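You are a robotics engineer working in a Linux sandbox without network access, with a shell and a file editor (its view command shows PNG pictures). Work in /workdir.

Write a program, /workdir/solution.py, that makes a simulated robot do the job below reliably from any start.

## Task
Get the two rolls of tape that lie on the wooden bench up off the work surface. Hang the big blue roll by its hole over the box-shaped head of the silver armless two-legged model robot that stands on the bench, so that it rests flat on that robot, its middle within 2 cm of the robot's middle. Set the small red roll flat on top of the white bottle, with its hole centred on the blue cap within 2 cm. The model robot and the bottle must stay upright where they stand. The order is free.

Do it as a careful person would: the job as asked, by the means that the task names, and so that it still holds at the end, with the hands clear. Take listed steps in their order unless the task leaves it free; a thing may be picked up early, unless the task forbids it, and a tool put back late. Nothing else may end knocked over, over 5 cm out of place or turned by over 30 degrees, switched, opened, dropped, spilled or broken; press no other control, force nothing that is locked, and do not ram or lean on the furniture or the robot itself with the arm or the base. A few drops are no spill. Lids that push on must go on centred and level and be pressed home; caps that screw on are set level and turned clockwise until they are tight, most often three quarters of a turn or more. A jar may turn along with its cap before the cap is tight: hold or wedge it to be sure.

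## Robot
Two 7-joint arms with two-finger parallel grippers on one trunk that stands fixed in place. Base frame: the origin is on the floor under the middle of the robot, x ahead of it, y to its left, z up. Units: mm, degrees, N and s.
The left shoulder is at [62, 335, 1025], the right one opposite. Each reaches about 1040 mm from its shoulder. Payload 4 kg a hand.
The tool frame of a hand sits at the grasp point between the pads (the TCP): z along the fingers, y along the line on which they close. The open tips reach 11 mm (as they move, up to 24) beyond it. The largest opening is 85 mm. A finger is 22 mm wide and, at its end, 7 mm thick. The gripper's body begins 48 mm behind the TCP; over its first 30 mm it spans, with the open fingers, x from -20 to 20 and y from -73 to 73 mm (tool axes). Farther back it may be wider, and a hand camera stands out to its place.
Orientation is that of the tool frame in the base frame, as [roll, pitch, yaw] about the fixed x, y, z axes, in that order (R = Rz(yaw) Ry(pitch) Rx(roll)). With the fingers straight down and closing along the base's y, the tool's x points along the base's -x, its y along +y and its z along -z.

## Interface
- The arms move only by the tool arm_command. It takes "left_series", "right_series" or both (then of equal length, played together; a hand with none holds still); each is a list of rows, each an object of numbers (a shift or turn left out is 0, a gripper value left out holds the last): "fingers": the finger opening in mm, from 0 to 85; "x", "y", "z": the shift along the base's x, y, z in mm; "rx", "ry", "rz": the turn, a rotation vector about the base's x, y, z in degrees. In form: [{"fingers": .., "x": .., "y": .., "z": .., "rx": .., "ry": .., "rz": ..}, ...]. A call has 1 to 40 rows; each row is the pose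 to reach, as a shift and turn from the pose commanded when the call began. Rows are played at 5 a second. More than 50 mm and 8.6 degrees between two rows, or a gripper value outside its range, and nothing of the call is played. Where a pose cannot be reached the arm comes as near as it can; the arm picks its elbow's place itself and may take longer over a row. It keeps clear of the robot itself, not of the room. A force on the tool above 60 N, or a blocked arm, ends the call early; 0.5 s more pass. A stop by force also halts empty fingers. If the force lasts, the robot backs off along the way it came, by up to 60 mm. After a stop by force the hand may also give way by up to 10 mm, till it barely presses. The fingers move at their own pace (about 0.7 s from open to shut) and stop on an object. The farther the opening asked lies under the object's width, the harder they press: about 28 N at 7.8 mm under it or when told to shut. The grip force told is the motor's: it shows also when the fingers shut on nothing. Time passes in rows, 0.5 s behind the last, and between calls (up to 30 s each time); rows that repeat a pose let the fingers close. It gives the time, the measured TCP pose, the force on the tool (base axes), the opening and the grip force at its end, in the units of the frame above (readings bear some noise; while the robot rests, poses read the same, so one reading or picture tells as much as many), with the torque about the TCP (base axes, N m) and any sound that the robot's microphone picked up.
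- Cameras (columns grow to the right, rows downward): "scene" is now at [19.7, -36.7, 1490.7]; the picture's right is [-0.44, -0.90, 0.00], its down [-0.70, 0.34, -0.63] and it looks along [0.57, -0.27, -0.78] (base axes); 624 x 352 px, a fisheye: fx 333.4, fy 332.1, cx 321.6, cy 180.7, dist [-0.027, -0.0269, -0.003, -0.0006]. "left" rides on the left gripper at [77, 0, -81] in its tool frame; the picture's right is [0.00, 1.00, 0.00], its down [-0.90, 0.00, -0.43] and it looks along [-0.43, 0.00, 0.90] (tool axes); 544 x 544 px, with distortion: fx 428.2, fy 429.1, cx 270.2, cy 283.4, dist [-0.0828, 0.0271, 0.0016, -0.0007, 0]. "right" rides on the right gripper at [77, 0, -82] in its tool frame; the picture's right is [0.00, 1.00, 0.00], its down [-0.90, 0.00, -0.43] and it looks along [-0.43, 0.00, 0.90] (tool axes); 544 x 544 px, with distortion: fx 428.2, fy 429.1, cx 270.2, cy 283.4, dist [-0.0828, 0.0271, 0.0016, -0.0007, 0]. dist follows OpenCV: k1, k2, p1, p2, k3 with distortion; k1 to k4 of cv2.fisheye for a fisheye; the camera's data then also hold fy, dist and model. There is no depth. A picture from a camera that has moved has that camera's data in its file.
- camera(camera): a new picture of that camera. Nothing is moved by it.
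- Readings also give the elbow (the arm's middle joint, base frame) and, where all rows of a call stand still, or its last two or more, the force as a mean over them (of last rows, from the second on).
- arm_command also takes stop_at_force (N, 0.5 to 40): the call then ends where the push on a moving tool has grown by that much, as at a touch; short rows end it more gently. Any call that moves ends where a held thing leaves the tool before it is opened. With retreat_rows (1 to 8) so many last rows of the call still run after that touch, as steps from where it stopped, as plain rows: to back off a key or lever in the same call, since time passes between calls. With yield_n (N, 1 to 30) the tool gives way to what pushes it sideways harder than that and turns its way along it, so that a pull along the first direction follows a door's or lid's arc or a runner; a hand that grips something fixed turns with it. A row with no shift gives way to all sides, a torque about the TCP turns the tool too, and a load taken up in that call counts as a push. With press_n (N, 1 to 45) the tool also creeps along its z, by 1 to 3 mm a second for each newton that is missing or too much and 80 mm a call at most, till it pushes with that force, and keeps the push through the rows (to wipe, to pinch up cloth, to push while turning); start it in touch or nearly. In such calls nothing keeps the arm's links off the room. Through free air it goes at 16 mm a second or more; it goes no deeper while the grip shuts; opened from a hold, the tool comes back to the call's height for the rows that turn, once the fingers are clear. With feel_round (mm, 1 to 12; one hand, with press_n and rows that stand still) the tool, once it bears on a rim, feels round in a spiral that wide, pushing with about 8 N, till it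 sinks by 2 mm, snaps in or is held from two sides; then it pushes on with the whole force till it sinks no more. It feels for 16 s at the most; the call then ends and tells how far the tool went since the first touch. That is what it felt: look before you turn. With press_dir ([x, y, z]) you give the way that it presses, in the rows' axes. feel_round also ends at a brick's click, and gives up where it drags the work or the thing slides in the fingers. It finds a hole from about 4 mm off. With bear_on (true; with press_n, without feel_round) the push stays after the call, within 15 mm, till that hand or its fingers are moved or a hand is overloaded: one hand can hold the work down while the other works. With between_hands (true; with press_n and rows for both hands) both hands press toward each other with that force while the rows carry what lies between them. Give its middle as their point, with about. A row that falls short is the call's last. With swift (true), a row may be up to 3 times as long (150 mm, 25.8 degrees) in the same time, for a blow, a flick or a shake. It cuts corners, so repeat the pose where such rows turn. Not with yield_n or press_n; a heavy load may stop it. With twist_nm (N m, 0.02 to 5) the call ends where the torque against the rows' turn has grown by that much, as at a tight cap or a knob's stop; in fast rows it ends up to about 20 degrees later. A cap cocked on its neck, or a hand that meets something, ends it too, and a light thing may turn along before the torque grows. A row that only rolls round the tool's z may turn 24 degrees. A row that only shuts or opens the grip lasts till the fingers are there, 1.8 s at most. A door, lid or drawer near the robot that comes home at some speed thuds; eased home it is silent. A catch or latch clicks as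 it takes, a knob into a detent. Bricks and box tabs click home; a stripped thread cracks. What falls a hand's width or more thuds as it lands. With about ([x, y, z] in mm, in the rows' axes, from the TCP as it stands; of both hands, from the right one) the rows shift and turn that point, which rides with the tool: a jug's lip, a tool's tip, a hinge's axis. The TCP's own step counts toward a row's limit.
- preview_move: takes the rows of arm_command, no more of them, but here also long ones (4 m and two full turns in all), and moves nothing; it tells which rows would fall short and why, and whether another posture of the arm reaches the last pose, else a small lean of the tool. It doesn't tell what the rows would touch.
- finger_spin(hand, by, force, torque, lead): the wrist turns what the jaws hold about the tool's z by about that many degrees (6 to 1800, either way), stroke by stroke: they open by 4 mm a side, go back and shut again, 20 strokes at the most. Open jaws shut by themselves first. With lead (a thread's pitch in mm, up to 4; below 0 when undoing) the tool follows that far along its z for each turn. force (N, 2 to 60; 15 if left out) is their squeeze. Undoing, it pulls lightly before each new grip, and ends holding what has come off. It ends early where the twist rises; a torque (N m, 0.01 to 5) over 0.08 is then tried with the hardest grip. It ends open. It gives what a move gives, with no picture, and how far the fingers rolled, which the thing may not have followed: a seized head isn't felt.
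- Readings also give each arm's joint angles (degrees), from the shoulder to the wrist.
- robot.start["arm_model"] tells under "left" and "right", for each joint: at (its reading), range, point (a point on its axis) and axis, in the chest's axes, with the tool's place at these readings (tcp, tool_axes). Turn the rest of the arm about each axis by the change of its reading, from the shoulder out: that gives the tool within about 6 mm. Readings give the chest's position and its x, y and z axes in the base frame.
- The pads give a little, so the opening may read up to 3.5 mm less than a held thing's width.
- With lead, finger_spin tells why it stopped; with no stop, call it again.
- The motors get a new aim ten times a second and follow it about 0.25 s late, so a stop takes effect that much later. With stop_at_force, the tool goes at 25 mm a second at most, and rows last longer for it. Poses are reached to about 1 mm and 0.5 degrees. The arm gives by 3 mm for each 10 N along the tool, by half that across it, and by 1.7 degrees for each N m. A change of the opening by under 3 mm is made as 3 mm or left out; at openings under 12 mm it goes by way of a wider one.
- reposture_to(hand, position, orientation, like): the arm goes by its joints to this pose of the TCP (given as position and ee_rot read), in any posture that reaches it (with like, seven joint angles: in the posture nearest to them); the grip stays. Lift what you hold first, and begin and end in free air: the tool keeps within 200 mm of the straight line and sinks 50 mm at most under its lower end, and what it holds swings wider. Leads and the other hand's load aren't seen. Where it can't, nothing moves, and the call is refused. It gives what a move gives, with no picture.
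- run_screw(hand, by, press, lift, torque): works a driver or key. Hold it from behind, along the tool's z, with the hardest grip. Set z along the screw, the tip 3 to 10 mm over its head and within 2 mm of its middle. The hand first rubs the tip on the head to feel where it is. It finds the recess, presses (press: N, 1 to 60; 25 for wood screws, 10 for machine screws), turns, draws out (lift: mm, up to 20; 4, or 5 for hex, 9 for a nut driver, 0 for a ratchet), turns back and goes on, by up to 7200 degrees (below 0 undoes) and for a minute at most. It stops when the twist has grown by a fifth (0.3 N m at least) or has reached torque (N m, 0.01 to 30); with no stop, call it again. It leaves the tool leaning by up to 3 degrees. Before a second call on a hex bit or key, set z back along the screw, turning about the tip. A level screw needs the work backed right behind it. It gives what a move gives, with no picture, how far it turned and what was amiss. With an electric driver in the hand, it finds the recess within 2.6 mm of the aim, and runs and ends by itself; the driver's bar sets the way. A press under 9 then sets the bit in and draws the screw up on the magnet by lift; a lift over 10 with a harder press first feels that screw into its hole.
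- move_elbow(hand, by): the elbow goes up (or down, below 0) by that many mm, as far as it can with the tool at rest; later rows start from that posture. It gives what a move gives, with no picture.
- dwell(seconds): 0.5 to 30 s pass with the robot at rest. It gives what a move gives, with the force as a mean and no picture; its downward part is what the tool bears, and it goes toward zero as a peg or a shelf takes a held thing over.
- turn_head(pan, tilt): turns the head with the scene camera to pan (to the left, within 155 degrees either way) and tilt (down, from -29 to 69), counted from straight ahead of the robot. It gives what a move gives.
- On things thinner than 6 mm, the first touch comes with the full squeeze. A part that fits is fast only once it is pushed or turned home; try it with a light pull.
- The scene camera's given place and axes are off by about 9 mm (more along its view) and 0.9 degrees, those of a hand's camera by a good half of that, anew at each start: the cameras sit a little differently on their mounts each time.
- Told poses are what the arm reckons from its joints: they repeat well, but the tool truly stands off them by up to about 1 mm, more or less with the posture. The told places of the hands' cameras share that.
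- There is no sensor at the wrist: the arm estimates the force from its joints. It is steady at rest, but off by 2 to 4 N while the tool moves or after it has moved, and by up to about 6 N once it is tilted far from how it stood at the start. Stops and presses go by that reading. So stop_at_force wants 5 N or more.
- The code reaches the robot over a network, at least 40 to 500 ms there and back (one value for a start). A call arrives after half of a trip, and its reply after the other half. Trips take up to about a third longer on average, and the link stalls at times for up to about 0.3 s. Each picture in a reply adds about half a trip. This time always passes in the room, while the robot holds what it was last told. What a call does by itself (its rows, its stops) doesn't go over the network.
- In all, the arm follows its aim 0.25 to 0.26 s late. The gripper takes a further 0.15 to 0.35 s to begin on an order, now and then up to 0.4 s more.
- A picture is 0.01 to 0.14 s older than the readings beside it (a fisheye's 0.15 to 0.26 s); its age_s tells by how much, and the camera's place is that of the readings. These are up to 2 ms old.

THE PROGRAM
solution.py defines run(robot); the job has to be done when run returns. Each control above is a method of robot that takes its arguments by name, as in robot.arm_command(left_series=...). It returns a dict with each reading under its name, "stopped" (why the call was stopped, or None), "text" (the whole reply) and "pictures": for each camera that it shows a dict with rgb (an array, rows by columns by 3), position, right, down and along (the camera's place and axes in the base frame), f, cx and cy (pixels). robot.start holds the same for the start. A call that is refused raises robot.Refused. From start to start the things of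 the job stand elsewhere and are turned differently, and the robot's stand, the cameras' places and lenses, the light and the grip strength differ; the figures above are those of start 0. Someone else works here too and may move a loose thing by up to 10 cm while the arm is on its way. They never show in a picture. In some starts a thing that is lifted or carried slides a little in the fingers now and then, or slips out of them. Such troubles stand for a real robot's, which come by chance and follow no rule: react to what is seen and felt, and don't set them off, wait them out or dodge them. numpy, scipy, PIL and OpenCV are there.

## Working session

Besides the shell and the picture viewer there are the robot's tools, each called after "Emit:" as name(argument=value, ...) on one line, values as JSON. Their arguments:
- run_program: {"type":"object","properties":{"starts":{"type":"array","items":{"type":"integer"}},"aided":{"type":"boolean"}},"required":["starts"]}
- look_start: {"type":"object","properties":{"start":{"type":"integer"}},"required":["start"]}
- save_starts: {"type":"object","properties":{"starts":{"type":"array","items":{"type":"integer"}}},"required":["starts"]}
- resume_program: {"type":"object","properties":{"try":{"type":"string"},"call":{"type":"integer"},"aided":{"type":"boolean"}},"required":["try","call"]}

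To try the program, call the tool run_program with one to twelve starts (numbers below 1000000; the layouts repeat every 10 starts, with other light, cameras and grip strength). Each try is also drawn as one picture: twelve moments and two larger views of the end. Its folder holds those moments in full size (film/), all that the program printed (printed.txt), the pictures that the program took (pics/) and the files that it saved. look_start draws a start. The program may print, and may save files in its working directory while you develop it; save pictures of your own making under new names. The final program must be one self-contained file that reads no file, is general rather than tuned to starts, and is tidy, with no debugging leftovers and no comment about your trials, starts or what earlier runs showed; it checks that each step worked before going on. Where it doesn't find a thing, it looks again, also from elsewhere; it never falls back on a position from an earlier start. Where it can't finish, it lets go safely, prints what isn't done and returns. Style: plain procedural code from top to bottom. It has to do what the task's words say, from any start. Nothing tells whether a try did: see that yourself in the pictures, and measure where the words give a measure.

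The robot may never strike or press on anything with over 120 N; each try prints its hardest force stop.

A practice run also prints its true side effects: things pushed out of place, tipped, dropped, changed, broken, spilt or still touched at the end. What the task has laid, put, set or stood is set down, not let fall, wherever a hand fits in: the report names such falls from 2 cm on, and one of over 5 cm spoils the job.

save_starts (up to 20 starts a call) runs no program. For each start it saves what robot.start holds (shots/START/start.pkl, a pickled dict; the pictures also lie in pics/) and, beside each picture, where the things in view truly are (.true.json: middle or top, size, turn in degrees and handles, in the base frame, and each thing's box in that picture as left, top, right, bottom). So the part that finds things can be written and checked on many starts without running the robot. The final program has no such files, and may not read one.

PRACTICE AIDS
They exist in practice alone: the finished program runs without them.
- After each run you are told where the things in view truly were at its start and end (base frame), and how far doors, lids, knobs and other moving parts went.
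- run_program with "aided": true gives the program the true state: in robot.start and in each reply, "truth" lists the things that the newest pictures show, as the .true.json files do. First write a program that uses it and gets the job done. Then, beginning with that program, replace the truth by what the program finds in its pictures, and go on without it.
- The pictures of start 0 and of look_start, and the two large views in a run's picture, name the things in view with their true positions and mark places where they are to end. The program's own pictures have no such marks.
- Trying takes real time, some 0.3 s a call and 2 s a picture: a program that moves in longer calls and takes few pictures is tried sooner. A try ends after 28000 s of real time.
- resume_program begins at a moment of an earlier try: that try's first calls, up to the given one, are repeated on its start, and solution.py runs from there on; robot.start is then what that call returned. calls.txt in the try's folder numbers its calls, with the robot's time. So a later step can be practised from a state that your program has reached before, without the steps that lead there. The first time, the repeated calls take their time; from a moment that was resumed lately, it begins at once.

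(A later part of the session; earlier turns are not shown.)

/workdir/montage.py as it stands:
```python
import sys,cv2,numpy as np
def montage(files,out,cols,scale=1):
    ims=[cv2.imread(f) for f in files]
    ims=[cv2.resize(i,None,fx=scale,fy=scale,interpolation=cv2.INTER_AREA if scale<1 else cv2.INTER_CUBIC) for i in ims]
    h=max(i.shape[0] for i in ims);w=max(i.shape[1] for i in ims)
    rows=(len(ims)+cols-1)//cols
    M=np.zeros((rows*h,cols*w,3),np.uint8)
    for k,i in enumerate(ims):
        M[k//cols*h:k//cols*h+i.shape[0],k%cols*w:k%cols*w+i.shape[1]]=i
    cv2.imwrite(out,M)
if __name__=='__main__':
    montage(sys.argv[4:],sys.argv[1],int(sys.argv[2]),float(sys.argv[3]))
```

View /workdir/v/scene.png

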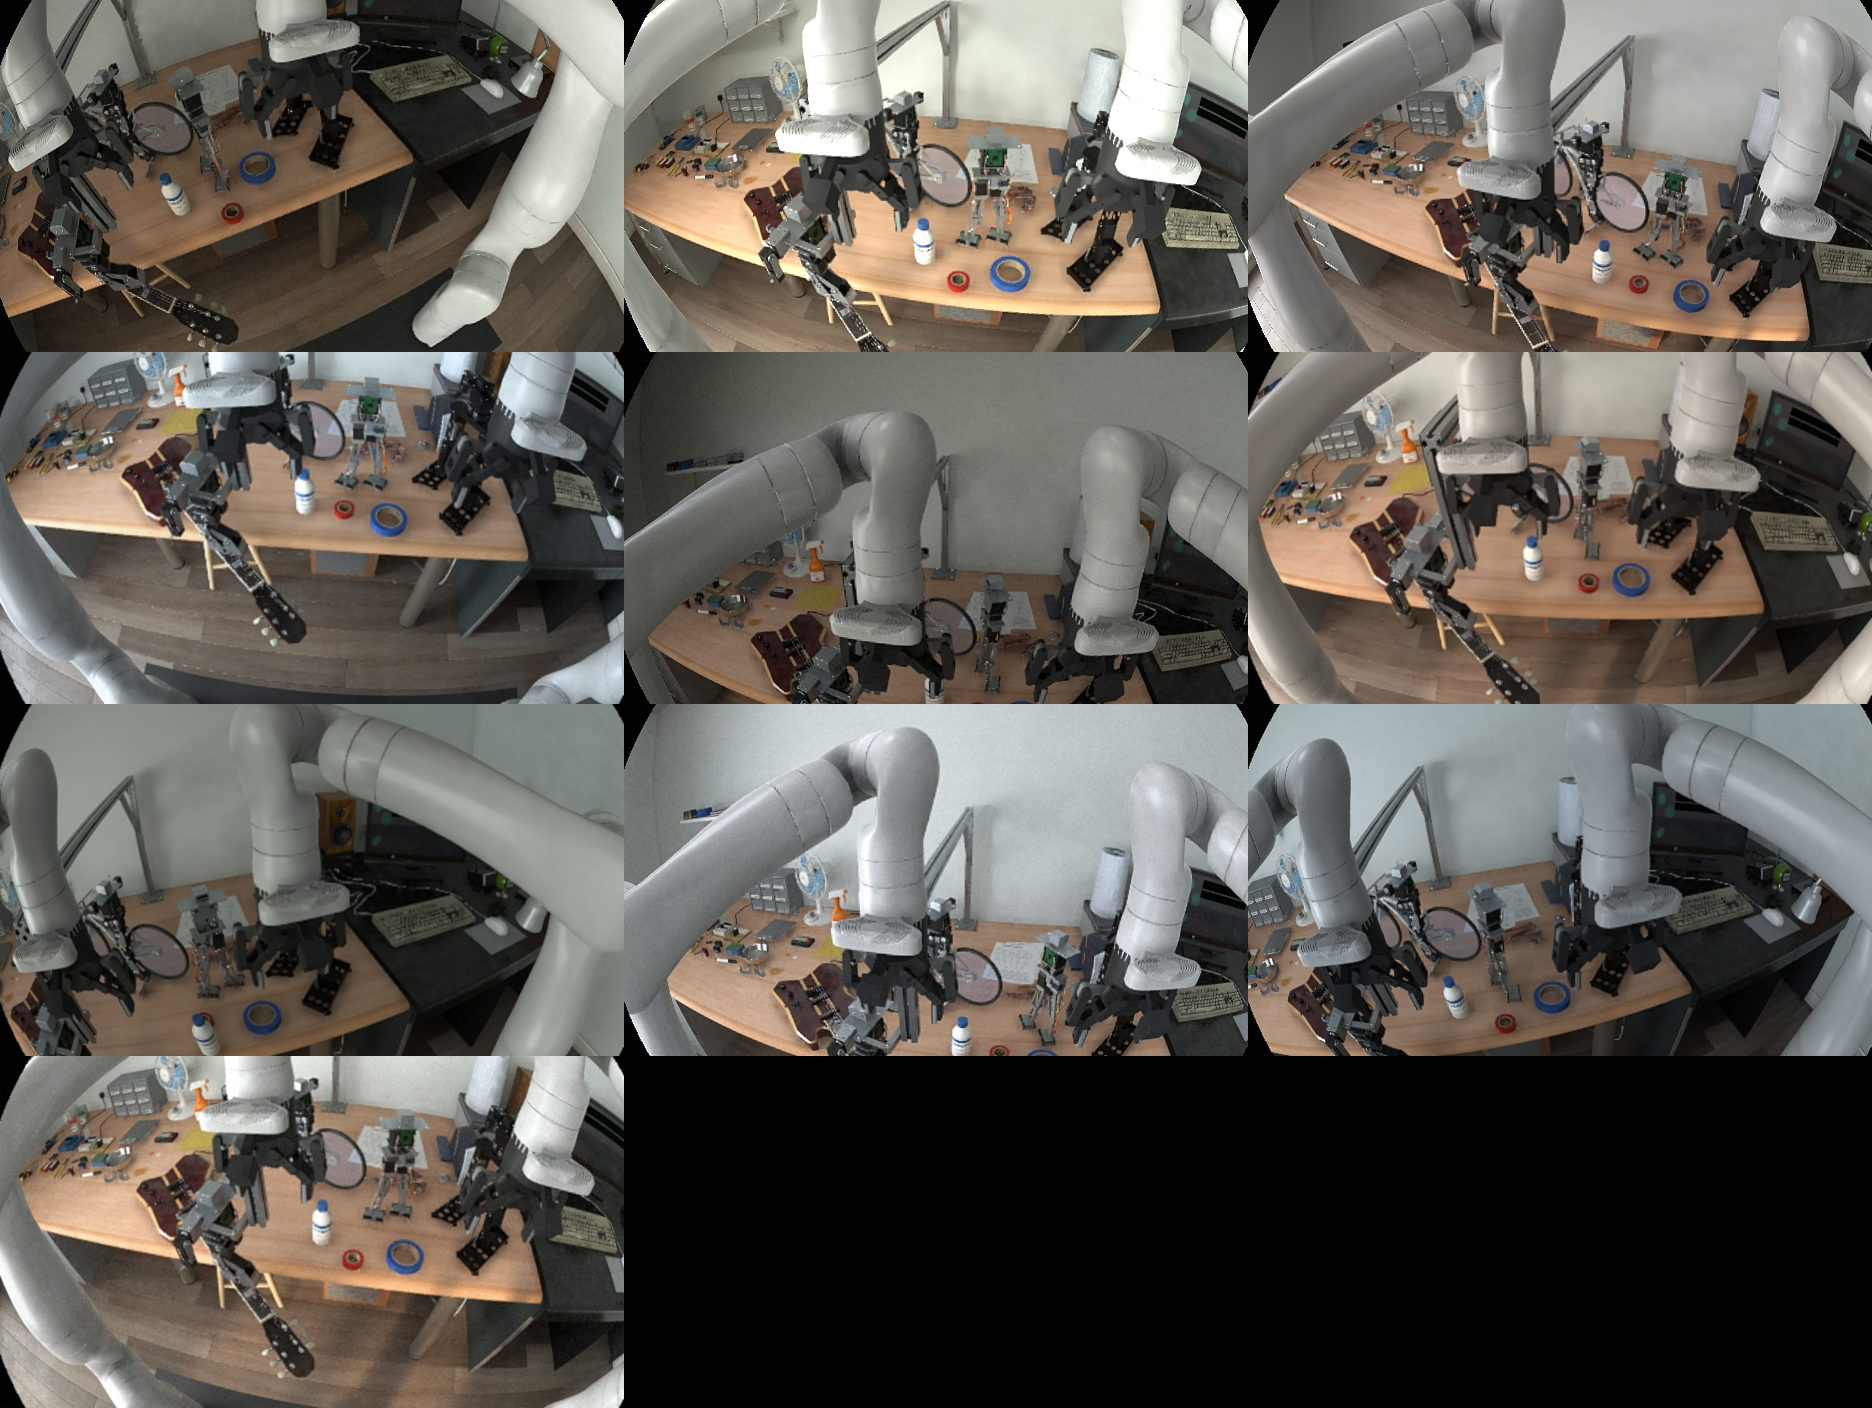

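View /workdir/v/right.png

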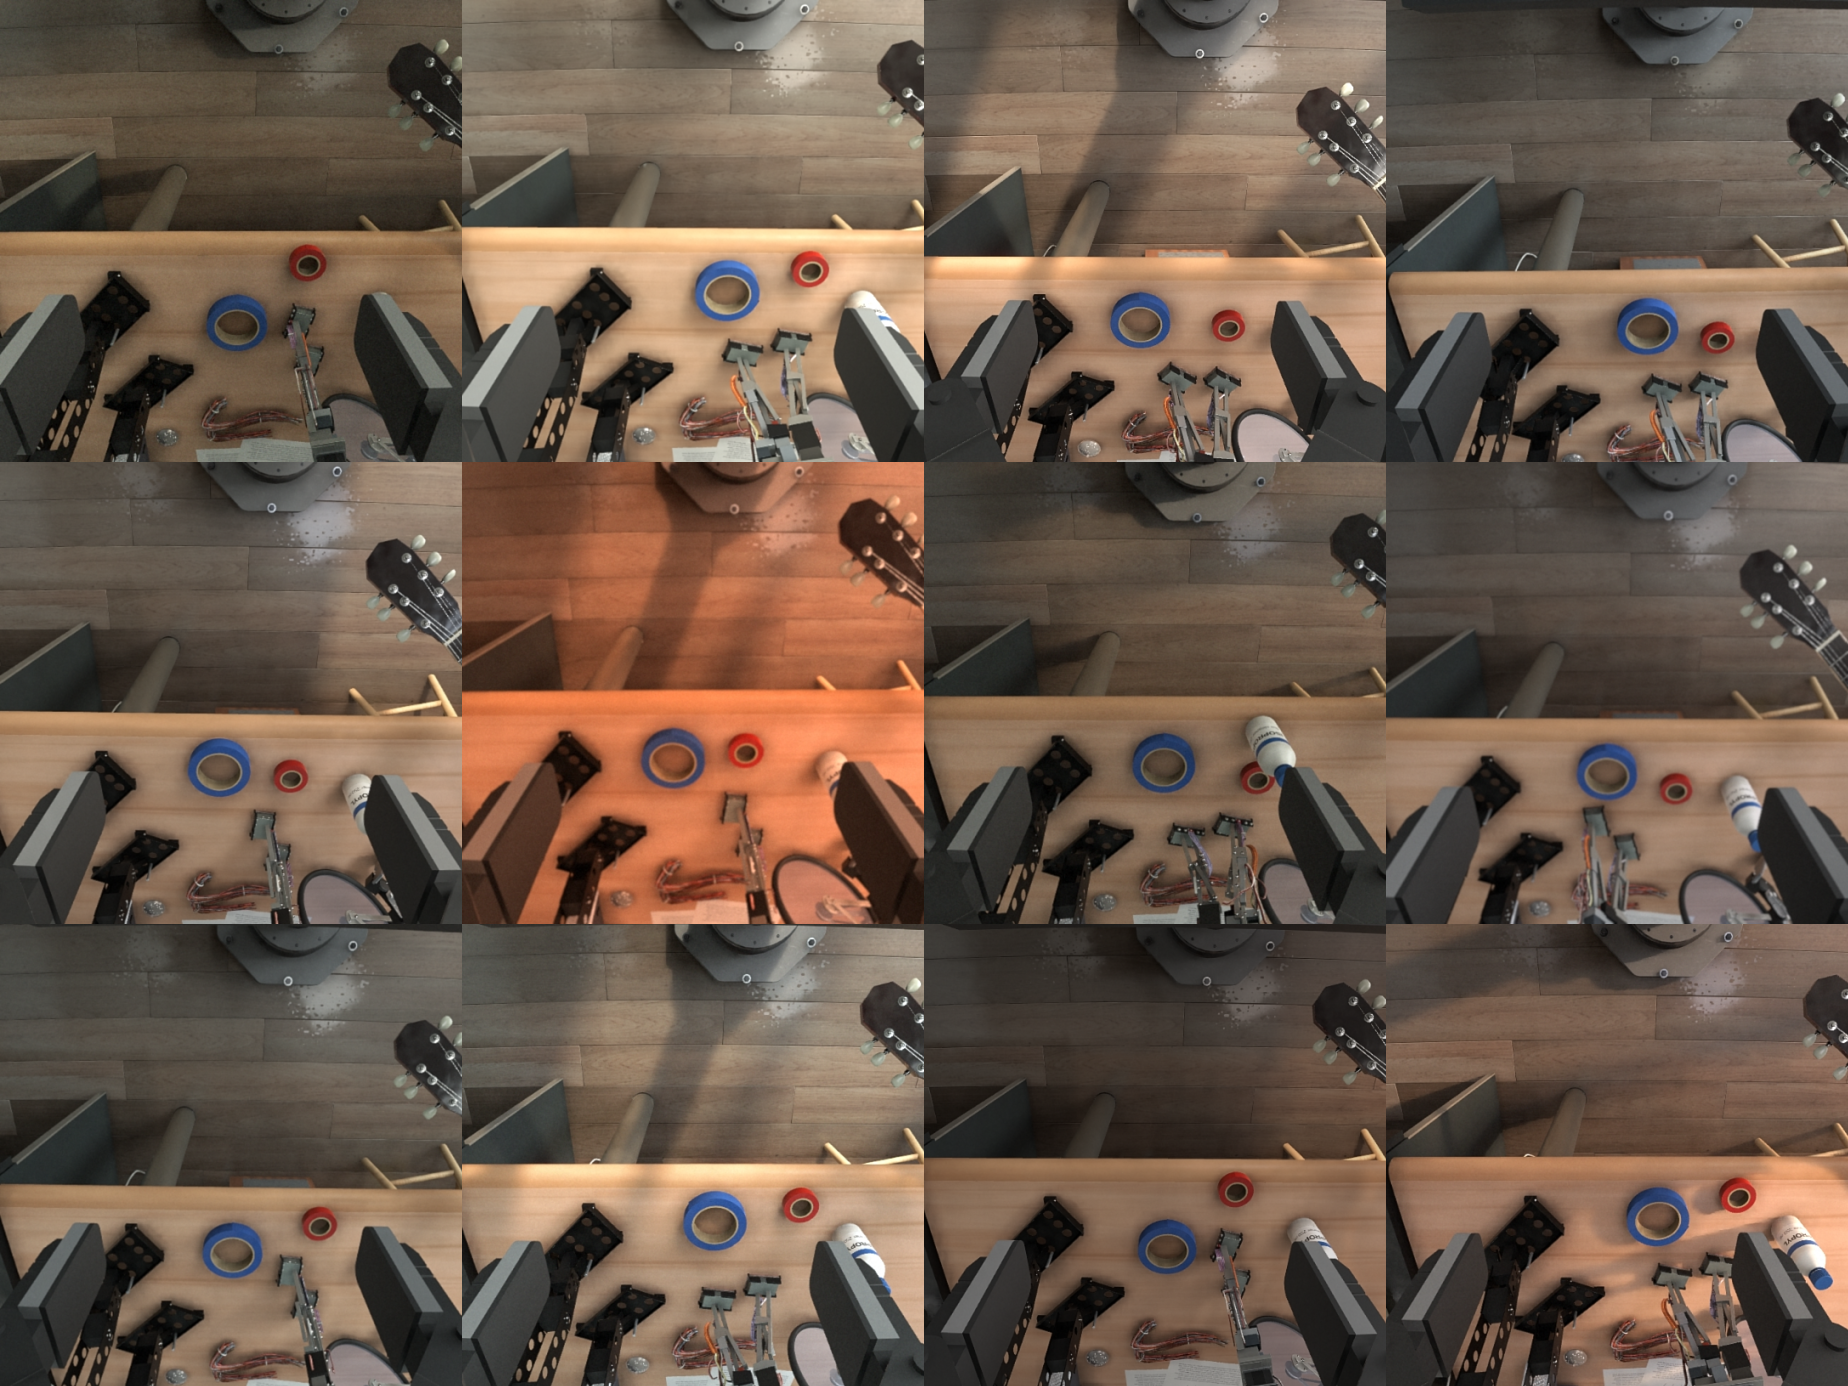

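Emit:
look_start(start=7)

```text
time: 0.0
left_position: [355.2, 123.5, 1235.4]
left_ee_rot: [-180.0, 0.0, 180.0]
left_ft_force: [0.0, 0.0, 0.0]
left_moment: [0.0, 0.0, 0.0]
left_opening: 85.3
left_gripper_force: 0.1
left_joint angles: [31.2, 8.9, -4.6, 61.8, 0.7, 109.4, 144.5]
left_elbow: [118.1, 301.1, 1441.0]
right_position: [338.6, -164.0, 1221.7]
right_ee_rot: [-179.9, 0.0, -180.0]
right_ft_force: [0.0, 0.0, 0.0]
right_moment: [0.0, 0.0, 0.0]
right_opening: 85.3
right_gripper_force: 0.0
right_joint angles: [28.6, 3.1, -2.1, 71.0, 0.2, 106.0, 149.3]
right_elbow: [82.0, -324.1, 1445.0]
chest position: [0.1, 0.2, 1024.9]
chest axes: [[1.0, 0.0, 0.0], [0.0, 1.0, 0.0], [0.0, 0.0, 1.0]]
head pan, tilt: [10.1, 20.6]
pictures: runs/002_start7/pics/000_scene.png, runs/002_start7/pics/000_right.png, runs/002_start7/pics/000_left.png
```

```bash
cd /workdir; cat > lib0.py <<'E'
import numpy as np, cv2, pickle, time
from scipy.spatial.transform import Rotation as Rot

def rot_of(r, hand='right'):
    return Rot.from_euler('xyz', r[hand + '_ee_rot'], degrees=True).as_matrix()

def tool(az, tilt):
    """fingers tilted from straight down toward azimuth az; camera on top"""
    a, t = np.radians([az, tilt])
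    h = np.array([np.cos(a), np.sin(a), 0]); up = np.array([0, 0, 1.])
    z = h*np.sin(t) - up*np.cos(t)
    x = h*np.cos(t) + up*np.sin(t)
    return np.column_stack([x, np.cross(z, x), z])

def rows_to(p0, R0, p1, R1, step=40, astep=7, fingers=None):
    rv = Rot.from_matrix(R1 @ R0.T).as_rotvec(degrees=True)
    d = np.array(p1, float) - p0
    n = int(max(1, np.ceil(np.linalg.norm(d)/step), np.ceil(np.linalg.norm(rv)/astep)))
    rows = []
    for k in range(1, n+1):
        s = k/n
        row = dict(zip(['x','y','z','rx','ry','rz'], map(float, np.r_[d*s, rv*s])))
        if fingers is not None: row['fingers'] = fingers
        rows.append(row)
    return rows

def go(robot, st, p1, R1, hand='right', **kw):
    r = st['r']
    rows = rows_to(np.array(r[hand+'_position']), rot_of(r, hand), p1, R1, **kw)
    st['r'] = r = robot.arm_command(**{hand+'_series': rows})
    print('go', np.round(p1), '->', r[hand+'_position'], r[hand+'_joint angles'], r[hand+'_elbow'], r['stopped'], list(r.get('pictures', {})), r['time'])
    return r

def look_pose(target, az, pitch, dist):
    """camera looks at target along azimuth az, pitch from straight down"""
    R = tool(az, pitch + 25.4)
    along = R @ np.array([-0.43, 0, 0.903])
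    cam = np.array(target) - along*dist
    return cam - R @ np.array([77, 0, -82.]), R
E
cat lib0.py > solution.py; cat >> solution.py <<'E'

def run(robot):
    st = {'r': robot.start}
    r = robot.start
    print(r.keys())
    T = {t['name']: t for t in r['truth']}
    r = robot.turn_head(pan=0, tilt=40); st['r'] = r
    print(r['text'])
    r = go(robot, st, [200, 300, 1250], rot_of(r, 'left'), 'left')
    print(r['text'])
    p = np.array(r['right_position'])
    go(robot, st, p, tool(90, 0))
    go(robot, st, p, tool(0, 0))
    print(robot.preview_move(right_series=rows_to(np.array(st['r']['right_position']), rot_of(st['r']), [520,-100,1200], tool(10,45)))['text'])
    go(robot, st, [520, -100, 1200], tool(10, 45))
    head = np.array([755, -17, 1085.])
    for az, pitch, d in [(15, 60, 250), (15, 30, 220), (15, 20, 170), (40, 30, 200), (15, 85, 230)]:
        go(robot, st, *look_pose(head, az, pitch, d))
    cap = np.array([670, 120, 865.])
    for az, pitch, d in [(35, 40, 300), (35, 15, 200), (35, 50, 180)]:
        go(robot, st, *look_pose(cap, az, pitch, d))
    red = np.array([578, -21, 739.])
    for az, pitch, d in [(20, 10, 260), (20, 5, 170)]:
        go(robot, st, *look_pose(red, az, pitch, d))
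    blue = np.array([705, -142, 745.])
    for az, pitch, d in [(10, 20, 260)]:
        go(robot, st, *look_pose(blue, az, pitch, d))
    r = robot.camera(camera='scene')
    print(r['text'], r.keys())
E
```

```text
(no output)
```

Emit:
run_program(starts=[0], aided=true)

```text
start 0: the program ran to its end; ended at 36 s after 18 calls; force stops 0; side effects: none; picture: runs/003_start0/film.png
truly, at the start (base frame, mm): masking tape middle [705.0, -142.0, 732.0], turned -91.0 degrees; linkage robot middle [752.0, -17.0, 897.0], turned 85.0 degrees; insulating tape middle [578.0, -21.0, 729.0], turned -83.0 degrees; alcohol bottle middle [670.0, 120.0, 794.0], turned -90.0 degrees; stilt robot head middle [426.0, 294.0, 1104.0], turned to -0.0 degrees (shut -60.0, open 60.0); stilt robot left arm middle [324.0, 318.0, 1051.0], turned to -0.0 degrees (shut 0.0, open 100.0); stilt robot middle [426.0, 290.0, 934.0], turned -90.0 degrees; black robot left arm middle [691.0, -383.0, 1095.0], turned to -0.0 degrees (shut 0.0, open 100.0); linkage robot head middle [755.0, -18.0, 1091.0], turned to 0.0 degrees (shut -60.0, open 60.0)
truly, at the end (base frame, mm): masking tape middle [705.0, -142.0, 732.0], turned -91.0 degrees; linkage robot middle [752.0, -17.0, 897.0], turned 85.0 degrees; insulating tape middle [578.0, -21.0, 729.0], turned -83.0 degrees; alcohol bottle middle [670.0, 120.0, 794.0], turned -90.0 degrees; stilt robot left arm middle [324.0, 318.0, 1051.0], turned to -0.0 degrees (shut 0.0, open 100.0); stilt robot head middle [426.0, 294.0, 1104.0], turned to -0.0 degrees (shut -60.0, open 60.0); black robot middle [777.0, -369.0, 930.0], turned -90.0 degrees; lid middle [670.0, 120.0, 863.0], turned -90.0 degrees; linkage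 robot head middle [755.0, -18.0, 1091.0], turned to 0.0 degrees (shut -60.0, open 60.0); black robot left arm middle [691.0, -383.0, 1095.0], turned to -0.0 degrees (shut 0.0, open 100.0); stilt robot middle [426.0, 290.0, 934.0], turned -90.0 degrees; black robot head middle [795.0, -367.0, 1147.0], turned to -0.0 degrees (shut -60.0, open 60.0); tied wiring loom middle [981.0, -104.0, 733.0], turned -90.0 degrees; black robot right arm middle [898.0, -346.0, 1095.0], turned to -0.0 degrees (shut 0.0, open 100.0); bicycle rear wheel middle [918.0, 118.0, 838.0], turned to -0.0 degrees (shut 0.0, open 360.0); low e string tuning peg middle [373.0, 144.0, 730.0], turned to 0.0 degrees (shut -180.0, open 180.0)
truly, parts that move: stilt robot head turns from -60 (shut) to 60 (open) degrees: -0 at the start, -0 to -0 on the way, -0 at the end; stilt robot left arm turns from 0 (shut) to 100 (open) degrees: -0 at the start, -0 to -0 on the way, -0 at the end; black robot left arm turns from 0 (shut) to 100 (open) degrees: -0 at the start, -0 to -0 on the way, -0 at the end; linkage robot head turns from -60 (shut) to 60 (open) degrees: 0 at the start, 0 to 0 on the way, 0 at the end; bicycle rear wheel turns from 0 (shut) to 360 (open) degrees: -0 at the start, -0 to -0 on the way, -0 at the end; bicycle robot head turns from -60 (shut) to 60 (open) degrees: 0 at the start, 0 to 0 on the way, 0 at the end; low e string tuning peg turns from -180 (shut) to 180 (open) degrees: 0 at the start, 0 to 0 on the way, 0 at the end; a string tuning peg turns from -180 (shut) to 180 (open) degrees: 0 at the start, 0 to 0 on the way, 0 at the end
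_opening: 85.2
left_gripper_force: 0.1
left_joint angles: [21.0, -19.7, 4.6, 83.6, 1.5, 115.9, 163.9]
left_elbow: [-70.0, 385.9, 1421.1]
right_position: [341.7, -157.2, 1198.3]
right_ee_rot: [-180.0, 0.0, -180.0]
right_ft_force: [0.5, -0.1, 0.0]
right_moment: [0.0, 0.07, -0.01]
right_opening: 85.2
right_gripper_force: 0.1
right_joint angles: [31.3, 3.1, 0.0, 75.4, 0.0, 101.5, 148.7]
right_elbow: [81.8, -322.9, 1445.2]
left joints allow a turn about the tool's z of: [30.0, -360.0]
chest position: [-0.1, 0.2, 1024.8]
chest axes: [[1.0, 0.0, 0.0], [0.0, 1.0, 0.0], [0.0, 0.0, 1.0]]
head pan, tilt: [0.0, 40.0]
go [ 342. -157. 1198.] -> [341.6, -156.9, 1198.2] [32.9, 3.1, 1.9, 75.4, -0.3, 101.7, 58.9] [82.1, -322.0, 1445.0] None [] 6.4
go [ 342. -157. 1198.] -> [341.6, -157.5, 1198.3] [34.8, 3.0, 3.7, 75.5, -0.1, 101.6, -31.2] [81.1, -322.1, 1445.0] None [] 9.5
every row is in reach
go [ 520 -100 1200] -> [520.2, -99.6, 1199.8] [37.0, 0.0, -0.9, 94.6, 26.6, 47.7, -39.1] [63.0, -334.0, 1446.1] None [] 11.5
go [ 619.  -53. 1127.] -> [619.5, -53.9, 1127.1] [29.9, 22.4, -8.7, 125.2, 152.4, 57.5, -162.9] [201.0, -254.8, 1413.9] None [] 14.8
go [ 672.  -39. 1166.] -> [670.7, -38.7, 1166.1] [17.9, 18.7, -19.0, 87.6, 48.7, 28.1, -52.1] [188.0, -295.1, 1424.0] None [] 17.7
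go [ 703.  -31. 1132.] -> [703.8, -31.4, 1131.4] [13.9, 28.3, -25.7, 73.4, 38.0, 41.0, -37.4] [253.0, -288.8, 1397.1] None [] 18.6
go [ 697.  -66. 1148.] -> [696.5, -65.2, 1148.9] [-23.2, 33.3, -61.1, 84.2, 27.9, 24.5, 1.9] [265.1, -427.2, 1380.0] None [] 20.7
go [ 634.  -49. 1062.] -> [633.8, -49.8, 1061.2] [31.8, 55.1, -3.7, 122.5, -17.4, -109.1, 4.1] [356.0, -153.2, 1266.0] None [] 24.6
go [547.  34. 991.] -> [546.9, 34.1, 991.7] [30.4, 27.2, -10.2, 127.1, -9.6, -40.4, 9.7] [228.0, -238.1, 1399.9] None [] 27.5
go [623.  87. 946.] -> [624.3, 87.2, 945.8] [42.6, 35.9, 9.3, 89.9, -17.2, 15.0, 13.4] [246.1, -165.8, 1364.9] None [] 29.0
go [606.  75. 886.] -> [605.6, 74.9, 885.5] [33.9, 53.7, -5.1, 118.7, -3.2, -67.8, 4.3] [344.2, -145.1, 1274.0] None [] 31.2
go [521. -42. 884.] -> [521.9, -41.3, 884.4] [53.2, 28.4, 21.0, 119.2, -36.2, -0.5, 18.6] [185.9, -172.0, 1394.1] None [] 33.5
go [541. -35. 799.] -> [540.5, -34.2, 798.7] [43.9, 40.3, 11.3, 113.4, -34.6, -2.6, 17.8] [261.1, -144.9, 1345.1] None [] 34.7
go [ 622. -157.  877.] -> [621.7, -157.5, 877.2] [20.5, 33.3, -0.5, 120.5, -22.8, -20.1, 14.4] [277.9, -254.2, 1376.9] None [] 36.3
taken dict_keys(['stopped', 'text', 'taken', 'truth', 'pictures'])
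```

```bash
cd /workdir; ls -R runs/003_start0 | head -40; head -c 3000 runs/003_start0/printed.txt; cat runs/003_start0/calls.txt | cut -c1-200 | head -8
python3 - <<'E'
s=open('solution.py').read()
s=s.replace("go(robot, st, *look_pose(head, az, pitch, d))","go(robot, st, *look_pose(head, az, pitch, d)); robot.camera(camera='right')")
for n in ['cap','red','blue']:
    s=s.replace(f"go(robot, st, *look_pose({n}, az, pitch, d))",f"go(robot, st, *look_pose({n}, az, pitch, d)); robot.camera(camera='right')")
s=s.replace("    head = np","    robot.camera(camera='scene'); robot.camera(camera='right'); robot.camera(camera='left')\n    head = np")
open('solution.py','w').write(s)
E
```

```text
runs/003_start0:
calls.txt
film
film.png
pics
printed.txt
solution.py

runs/003_start0/film:
00_0s.png
01_6s.png
02_6s.png
03_12s.png
04_18s.png
05_25s.png
06_25s.png
07_31s.png
08_36s.png
09_36s.png
10_36s.png
11_36s.png

runs/003_start0/pics:
000_left.json
000_left.png
000_right.json
000_right.png
000_scene.json
000_scene.png
024_scene.json
024_scene.png
dict_keys(['stopped', 'text', 'time', 'left_position', 'left_ee_rot', 'left_ft_force', 'left_moment', 'left_opening', 'left_gripper_force', 'left_joint angles', 'left_elbow', 'right_position', 'right_ee_rot', 'right_ft_force', 'right_moment', 'right_opening', 'right_gripper_force', 'right_joint angles', 'right_elbow', 'chest position', 'chest axes', 'head pan, tilt', 'truth', 'pictures', 'arm_model'])
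time: 1.5
left_position: [349.6, 138.5, 1198.2]
left_ee_rot: [179.9, -0.1, -180.0]
left_ft_force: [0.0, 0.0, 0.1]
left_moment: [-0.01, 0.01, 0.01]
left_opening: 85.2
left_gripper_force: 0.1
left_joint angles: [27.1, 5.7, -7.2, 72.6, 0.8, 101.8, 145.9]
left_elbow: [99.2, 316.1, 1444.0]
right_position: [341.7, -157.0, 1198.2]
right_ee_rot: [-180.0, 0.0, -180.0]
right_ft_force: [0.0, 0.0, 0.0]
right_moment: [0.0, -0.01, 0.01]
right_opening: 85.2
right_gripper_force: 0.1
right_joint angles: [31.3, 3.1, 0.0, 75.4, 0.0, 101.5, 148.7]
right_elbow: [81.8, -322.9, 1445.2]
chest position: [-0.1, 0.2, 1024.8]
chest axes: [[1.0, 0.0, 0.0], [0.0, 1.0, 0.0], [0.0, 0.0, 1.0]]
head pan, tilt: [-0.1, 40.0]
go [ 200  300 1250] -> [199.8, 300.7, 1249.8] [21.0, -19.7, 4.6, 83.6, 1.5, 115.9, 163.9] [-70.0, 385.9, 1421.1] None [] 3.2
time: 3.2
left_position: [199.8, 300.7, 1249.8]
left_ee_rot: [-179.8, 0.1, 180.0]
left_ft_force: [1.1, -0.1, -0.1]
left_moment: [0.02, 0.18, -0.15]
left_opening: 85.2
left_gripper_force: 0.1
left_joint angles: [21.0, -19.7, 4.6, 83.6, 1.5, 115.9, 163.9]
left_elbow: [-70.0, 385.9, 1421.1]
right_position: [341.7, -157.2, 1198.3]
right_ee_rot: [-180.0, 0.0, -180.0]
right_ft_force: [0.5, -0.1, 0.0]
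right_moment: [0.0, 0.07, -0.01]
right_opening: 85.2
right_gripper_force: 0.1
right_joint angles: [31.3, 3.1, 0.0, 75.4, 0.0, 101.5, 148.7]
right_elbow: [81.8, -322.9, 1445.2]
left joints allow a turn about the tool's z of: [30.0, -360.0]
chest position: [-0.1, 0.2, 1024.8]
chest axes: [[1.0, 0.0, 0.0], [0.0, 1.0, 0.0], [0.0, 0.0, 1.0]]
head pan, tilt: [0.0, 40.0]
go [ 342. -157. 1198.] -> [341.6, -156.9, 1198.2] [32.9, 3.1, 1.9, 75.4, -0.3, 101.7, 58.9] [82.1, -322.0, 1445.0] None [] 6.4
go [ 342. -157. 1198.] -> [341.6, -157.5, 1198.3] [34.8, 3.0, 3.7, 75.5, -0.1, 101.6, -31.2] [81.1, -322.1, 1445.0] None [] 9.5
every row is in reach
go [ 520 -100 1200] -> [520.2, -99.6, 1199.8] [37.0, 0.0, -0.9, 94.6, 26.6, 47.7, -39.1] [63.0, -334.0, 1446.1] None [] 11.5
go [ 619.  -53. 1127.] -> [619.5, -53.9, 1127.1] [29.9, 22.4, -8.7, 125.2, 152.4, 57.5, -162.9] [201.0, -254.8, 1413.9] None [] 14.8
go [ 672.  -39. 1166.] -> [670.7, -38.7, 1166.1] [17.9, 18.7, -19.0, 87.6, 48.7, 28.1, -52.1] [188.0, -295.1, 1424.0] None [] 17.7
go [ 703.  -31. 1132.] -> [703.8, -31.4, 1131.4] [13.9, 28.3, -25.7, 73.4, 38.0, 41.0, -37.4] [253.0, -288.8, 1397.1] None [] 18.6
go [ 697.  -66. 1148.] -> [696.5, -65.2, 1148.9] [-23.2, 33.3, -61.1, 84.2, 27.9, 24.5, 1.9] [265.1, -427.2, 1380.0] None [] 20.7
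go [ 634.  -49. 1062.] -> [633.8, -49.8, 1061.2] [31.8, 55.1, -3.7, 122.5, -17.1 1.5 s turn_head
2 3.2 s arm_command
3 6.4 s arm_command
4 9.5 s arm_command
5 9.6 s preview_move
6 11.5 s arm_command
7 14.8 s arm_command
8 17.7 s arm_command
```

Emit:
run_program(starts=[0], aided=true)

```text
start 0: the program ran to its end; ended at 36 s after 32 calls; force stops 0; side effects: none; picture: runs/004_start0/film.png
truly, at the start (base frame, mm): masking tape middle [705.0, -142.0, 732.0], turned -91.0 degrees; linkage robot middle [752.0, -17.0, 897.0], turned 85.0 degrees; insulating tape middle [578.0, -21.0, 729.0], turned -83.0 degrees; alcohol bottle middle [670.0, 120.0, 794.0], turned -90.0 degrees; stilt robot head middle [426.0, 294.0, 1104.0], turned to -0.0 degrees (shut -60.0, open 60.0); stilt robot left arm middle [324.0, 318.0, 1051.0], turned to -0.0 degrees (shut 0.0, open 100.0); stilt robot middle [426.0, 290.0, 934.0], turned -90.0 degrees; black robot left arm middle [691.0, -383.0, 1095.0], turned to -0.0 degrees (shut 0.0, open 100.0); linkage robot head middle [755.0, -18.0, 1091.0], turned to 0.0 degrees (shut -60.0, open 60.0)
truly, at the end (base frame, mm): masking tape middle [705.0, -142.0, 732.0], turned -91.0 degrees; linkage robot middle [752.0, -17.0, 897.0], turned 85.0 degrees; insulating tape middle [578.0, -21.0, 729.0], turned -83.0 degrees; alcohol bottle middle [670.0, 120.0, 794.0], turned -90.0 degrees; stilt robot left arm middle [324.0, 318.0, 1051.0], turned to -0.0 degrees (shut 0.0, open 100.0); stilt robot head middle [426.0, 294.0, 1104.0], turned to -0.0 degrees (shut -60.0, open 60.0); black robot middle [777.0, -369.0, 930.0], turned -90.0 degrees; lid middle [670.0, 120.0, 863.0], turned -90.0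 degrees; linkage robot head middle [755.0, -18.0, 1091.0], turned to 0.0 degrees (shut -60.0, open 60.0); black robot left arm middle [691.0, -383.0, 1095.0], turned to -0.0 degrees (shut 0.0, open 100.0); stilt robot middle [426.0, 290.0, 934.0], turned -90.0 degrees; black robot head middle [795.0, -367.0, 1147.0], turned to -0.0 degrees (shut -60.0, open 60.0); stilt robot right arm middle [530.0, 275.0, 1051.0], turned to -0.0 degrees (shut 0.0, open 100.0); tied wiring loom middle [981.0, -104.0, 733.0], turned -90.0 degrees; black robot right arm middle [898.0, -346.0, 1095.0], turned to -0.0 degrees (shut 0.0, open 100.0); bicycle rear wheel middle [918.0, 118.0, 838.0], turned to -0.0 degrees (shut 0.0, open 360.0)
truly, parts that move: stilt robot head turns from -60 (shut) to 60 (open) degrees: -0 at the start, -0 to -0 on the way, -0 at the end; stilt robot left arm turns from 0 (shut) to 100 (open) degrees: -0 at the start, -0 to -0 on the way, -0 at the end; black robot left arm turns from 0 (shut) to 100 (open) degrees: -0 at the start, -0 to -0 on the way, -0 at the end; linkage robot head turns from -60 (shut) to 60 (open) degrees: 0 at the start, 0 to 0 on the way, 0 at the end; stilt robot right arm turns from 0 (shut) to 100 (open) degrees: -0 at the start, -0 to -0 on the way, -0 at the end; bicycle robot head turns from -60 (shut) to 60 (open) degrees: 0 at the start, 0 to 0 on the way, 0 at the end; bicycle rear wheel turns from 0 (shut) to 360 (open) degrees: -0 at the start, -0 to -0 on the way, -0 at the end; low e string tuning peg turns from -180 (shut) to 180 (open) degrees: 0 at the start, 0 to 0 on the way, 0 at the end
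ning: 85.2
left_gripper_force: 0.1
left_joint angles: [21.0, -19.7, 4.6, 83.6, 1.5, 115.9, 163.9]
left_elbow: [-70.0, 385.9, 1421.1]
right_position: [341.7, -157.2, 1198.3]
right_ee_rot: [-180.0, 0.0, -180.0]
right_ft_force: [0.5, -0.1, 0.0]
right_moment: [0.0, 0.07, -0.01]
right_opening: 85.2
right_gripper_force: 0.1
right_joint angles: [31.3, 3.1, 0.0, 75.4, 0.0, 101.5, 148.7]
right_elbow: [81.8, -322.9, 1445.2]
left joints allow a turn about the tool's z of: [30.0, -360.0]
chest position: [-0.1, 0.2, 1024.8]
chest axes: [[1.0, 0.0, 0.0], [0.0, 1.0, 0.0], [0.0, 0.0, 1.0]]
head pan, tilt: [0.0, 40.0]
go [ 342. -157. 1198.] -> [341.6, -156.9, 1198.2] [32.9, 3.1, 1.9, 75.4, -0.3, 101.7, 58.9] [82.1, -322.0, 1445.0] None [] 6.4
go [ 342. -157. 1198.] -> [341.6, -157.5, 1198.3] [34.8, 3.0, 3.7, 75.5, -0.1, 101.6, -31.3] [81.1, -322.1, 1445.0] None [] 9.5
every row is in reach
go [ 520 -100 1200] -> [520.1, -99.2, 1199.0] [37.1, 0.1, -1.0, 94.6, 26.9, 47.8, -39.4] [64.0, -334.0, 1446.1] None [] 11.5
go [ 619.  -53. 1127.] -> [619.1, -53.9, 1127.9] [30.0, 22.3, -8.6, 125.2, 152.3, 57.2, -162.5] [200.0, -255.1, 1415.0] None [] 15.1
go [ 672.  -39. 1166.] -> [671.6, -40.0, 1165.2] [17.6, 18.7, -19.0, 87.8, 48.5, 27.7, -51.9] [188.0, -294.9, 1423.9] None [] 18.1
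go [ 703.  -31. 1132.] -> [703.8, -30.4, 1132.6] [14.1, 28.4, -25.7, 72.9, 37.8, 41.5, -37.1] [253.1, -288.1, 1396.1] None [] 19.1
go [ 697.  -66. 1148.] -> [696.1, -65.2, 1148.9] [-23.6, 33.3, -61.2, 84.7, 27.5, 23.7, 2.3] [263.8, -428.0, 1379.9] None [] 20.5
go [ 634.  -49. 1062.] -> [634.2, -50.9, 1063.4] [31.1, 54.5, -4.4, 122.9, -16.8, -108.6, 4.3] [356.0, -158.0, 1270.1] None [] 23.7
go [547.  34. 991.] -> [546.3, 34.8, 989.4] [22.6, 28.8, -21.2, 126.8, -15.5, -41.6, 18.2] [247.3, -257.9, 1395.1] None [] 25.7
go [623.  87. 946.] -> [624.0, 87.2, 945.7] [46.5, 36.1, 15.4, 90.6, -29.9, 15.3, 24.2] [236.0, -153.2, 1363.9] None [] 27.6
go [606.  75. 886.] -> [605.8, 75.4, 885.6] [27.2, 54.8, -14.3, 118.3, -3.7, -67.8, 12.4] [367.1, -178.0, 1269.0] None [] 30.0
go [521. -42. 884.] -> [521.7, -41.6, 883.7] [53.0, 28.5, 20.8, 119.2, -51.3, -0.4, 33.8] [187.1, -172.2, 1394.1] None [] 32.3
go [541. -35. 799.] -> [541.1, -34.6, 798.1] [41.8, 40.2, 8.5, 113.5, -48.6, -4.1, 32.3] [266.9, -152.0, 1344.9] None [] 33.5
go [ 622. -157.  877.] -> [621.4, -155.9, 876.1] [14.3, 34.1, -9.7, 120.2, -33.9, -23.1, 27.1] [288.9, -277.1, 1374.1] None [] 35.9
taken dict_keys(['stopped', 'text', 'taken', 'truth', 'pictures'])
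```

```bash
cd /workdir; ls runs/004_start0/pics/*.png; python3 montage.py v/a.png 3 1 $(ls runs/004_start0/pics/*right.png | sed -n 2,7p); python3 montage.py v/b.png 3 1 $(ls runs/004_start0/pics/*right.png | sed -n 8,13p); python3 montage.py v/c.png 2 1.5 $(ls runs/004_start0/pics/*scene.png | sed -n 2,3p) 
```

```text
runs/004_start0/pics/000_left.png
runs/004_start0/pics/000_right.png
runs/004_start0/pics/000_scene.png
runs/004_start0/pics/009_scene.png
runs/004_start0/pics/010_right.png
runs/004_start0/pics/011_left.png
runs/004_start0/pics/013_right.png
runs/004_start0/pics/016_right.png
runs/004_start0/pics/018_right.png
runs/004_start0/pics/020_right.png
runs/004_start0/pics/023_right.png
runs/004_start0/pics/025_right.png
runs/004_start0/pics/027_right.png
runs/004_start0/pics/030_right.png
runs/004_start0/pics/032_right.png
runs/004_start0/pics/034_right.png
runs/004_start0/pics/037_right.png
runs/004_start0/pics/038_scene.png
```

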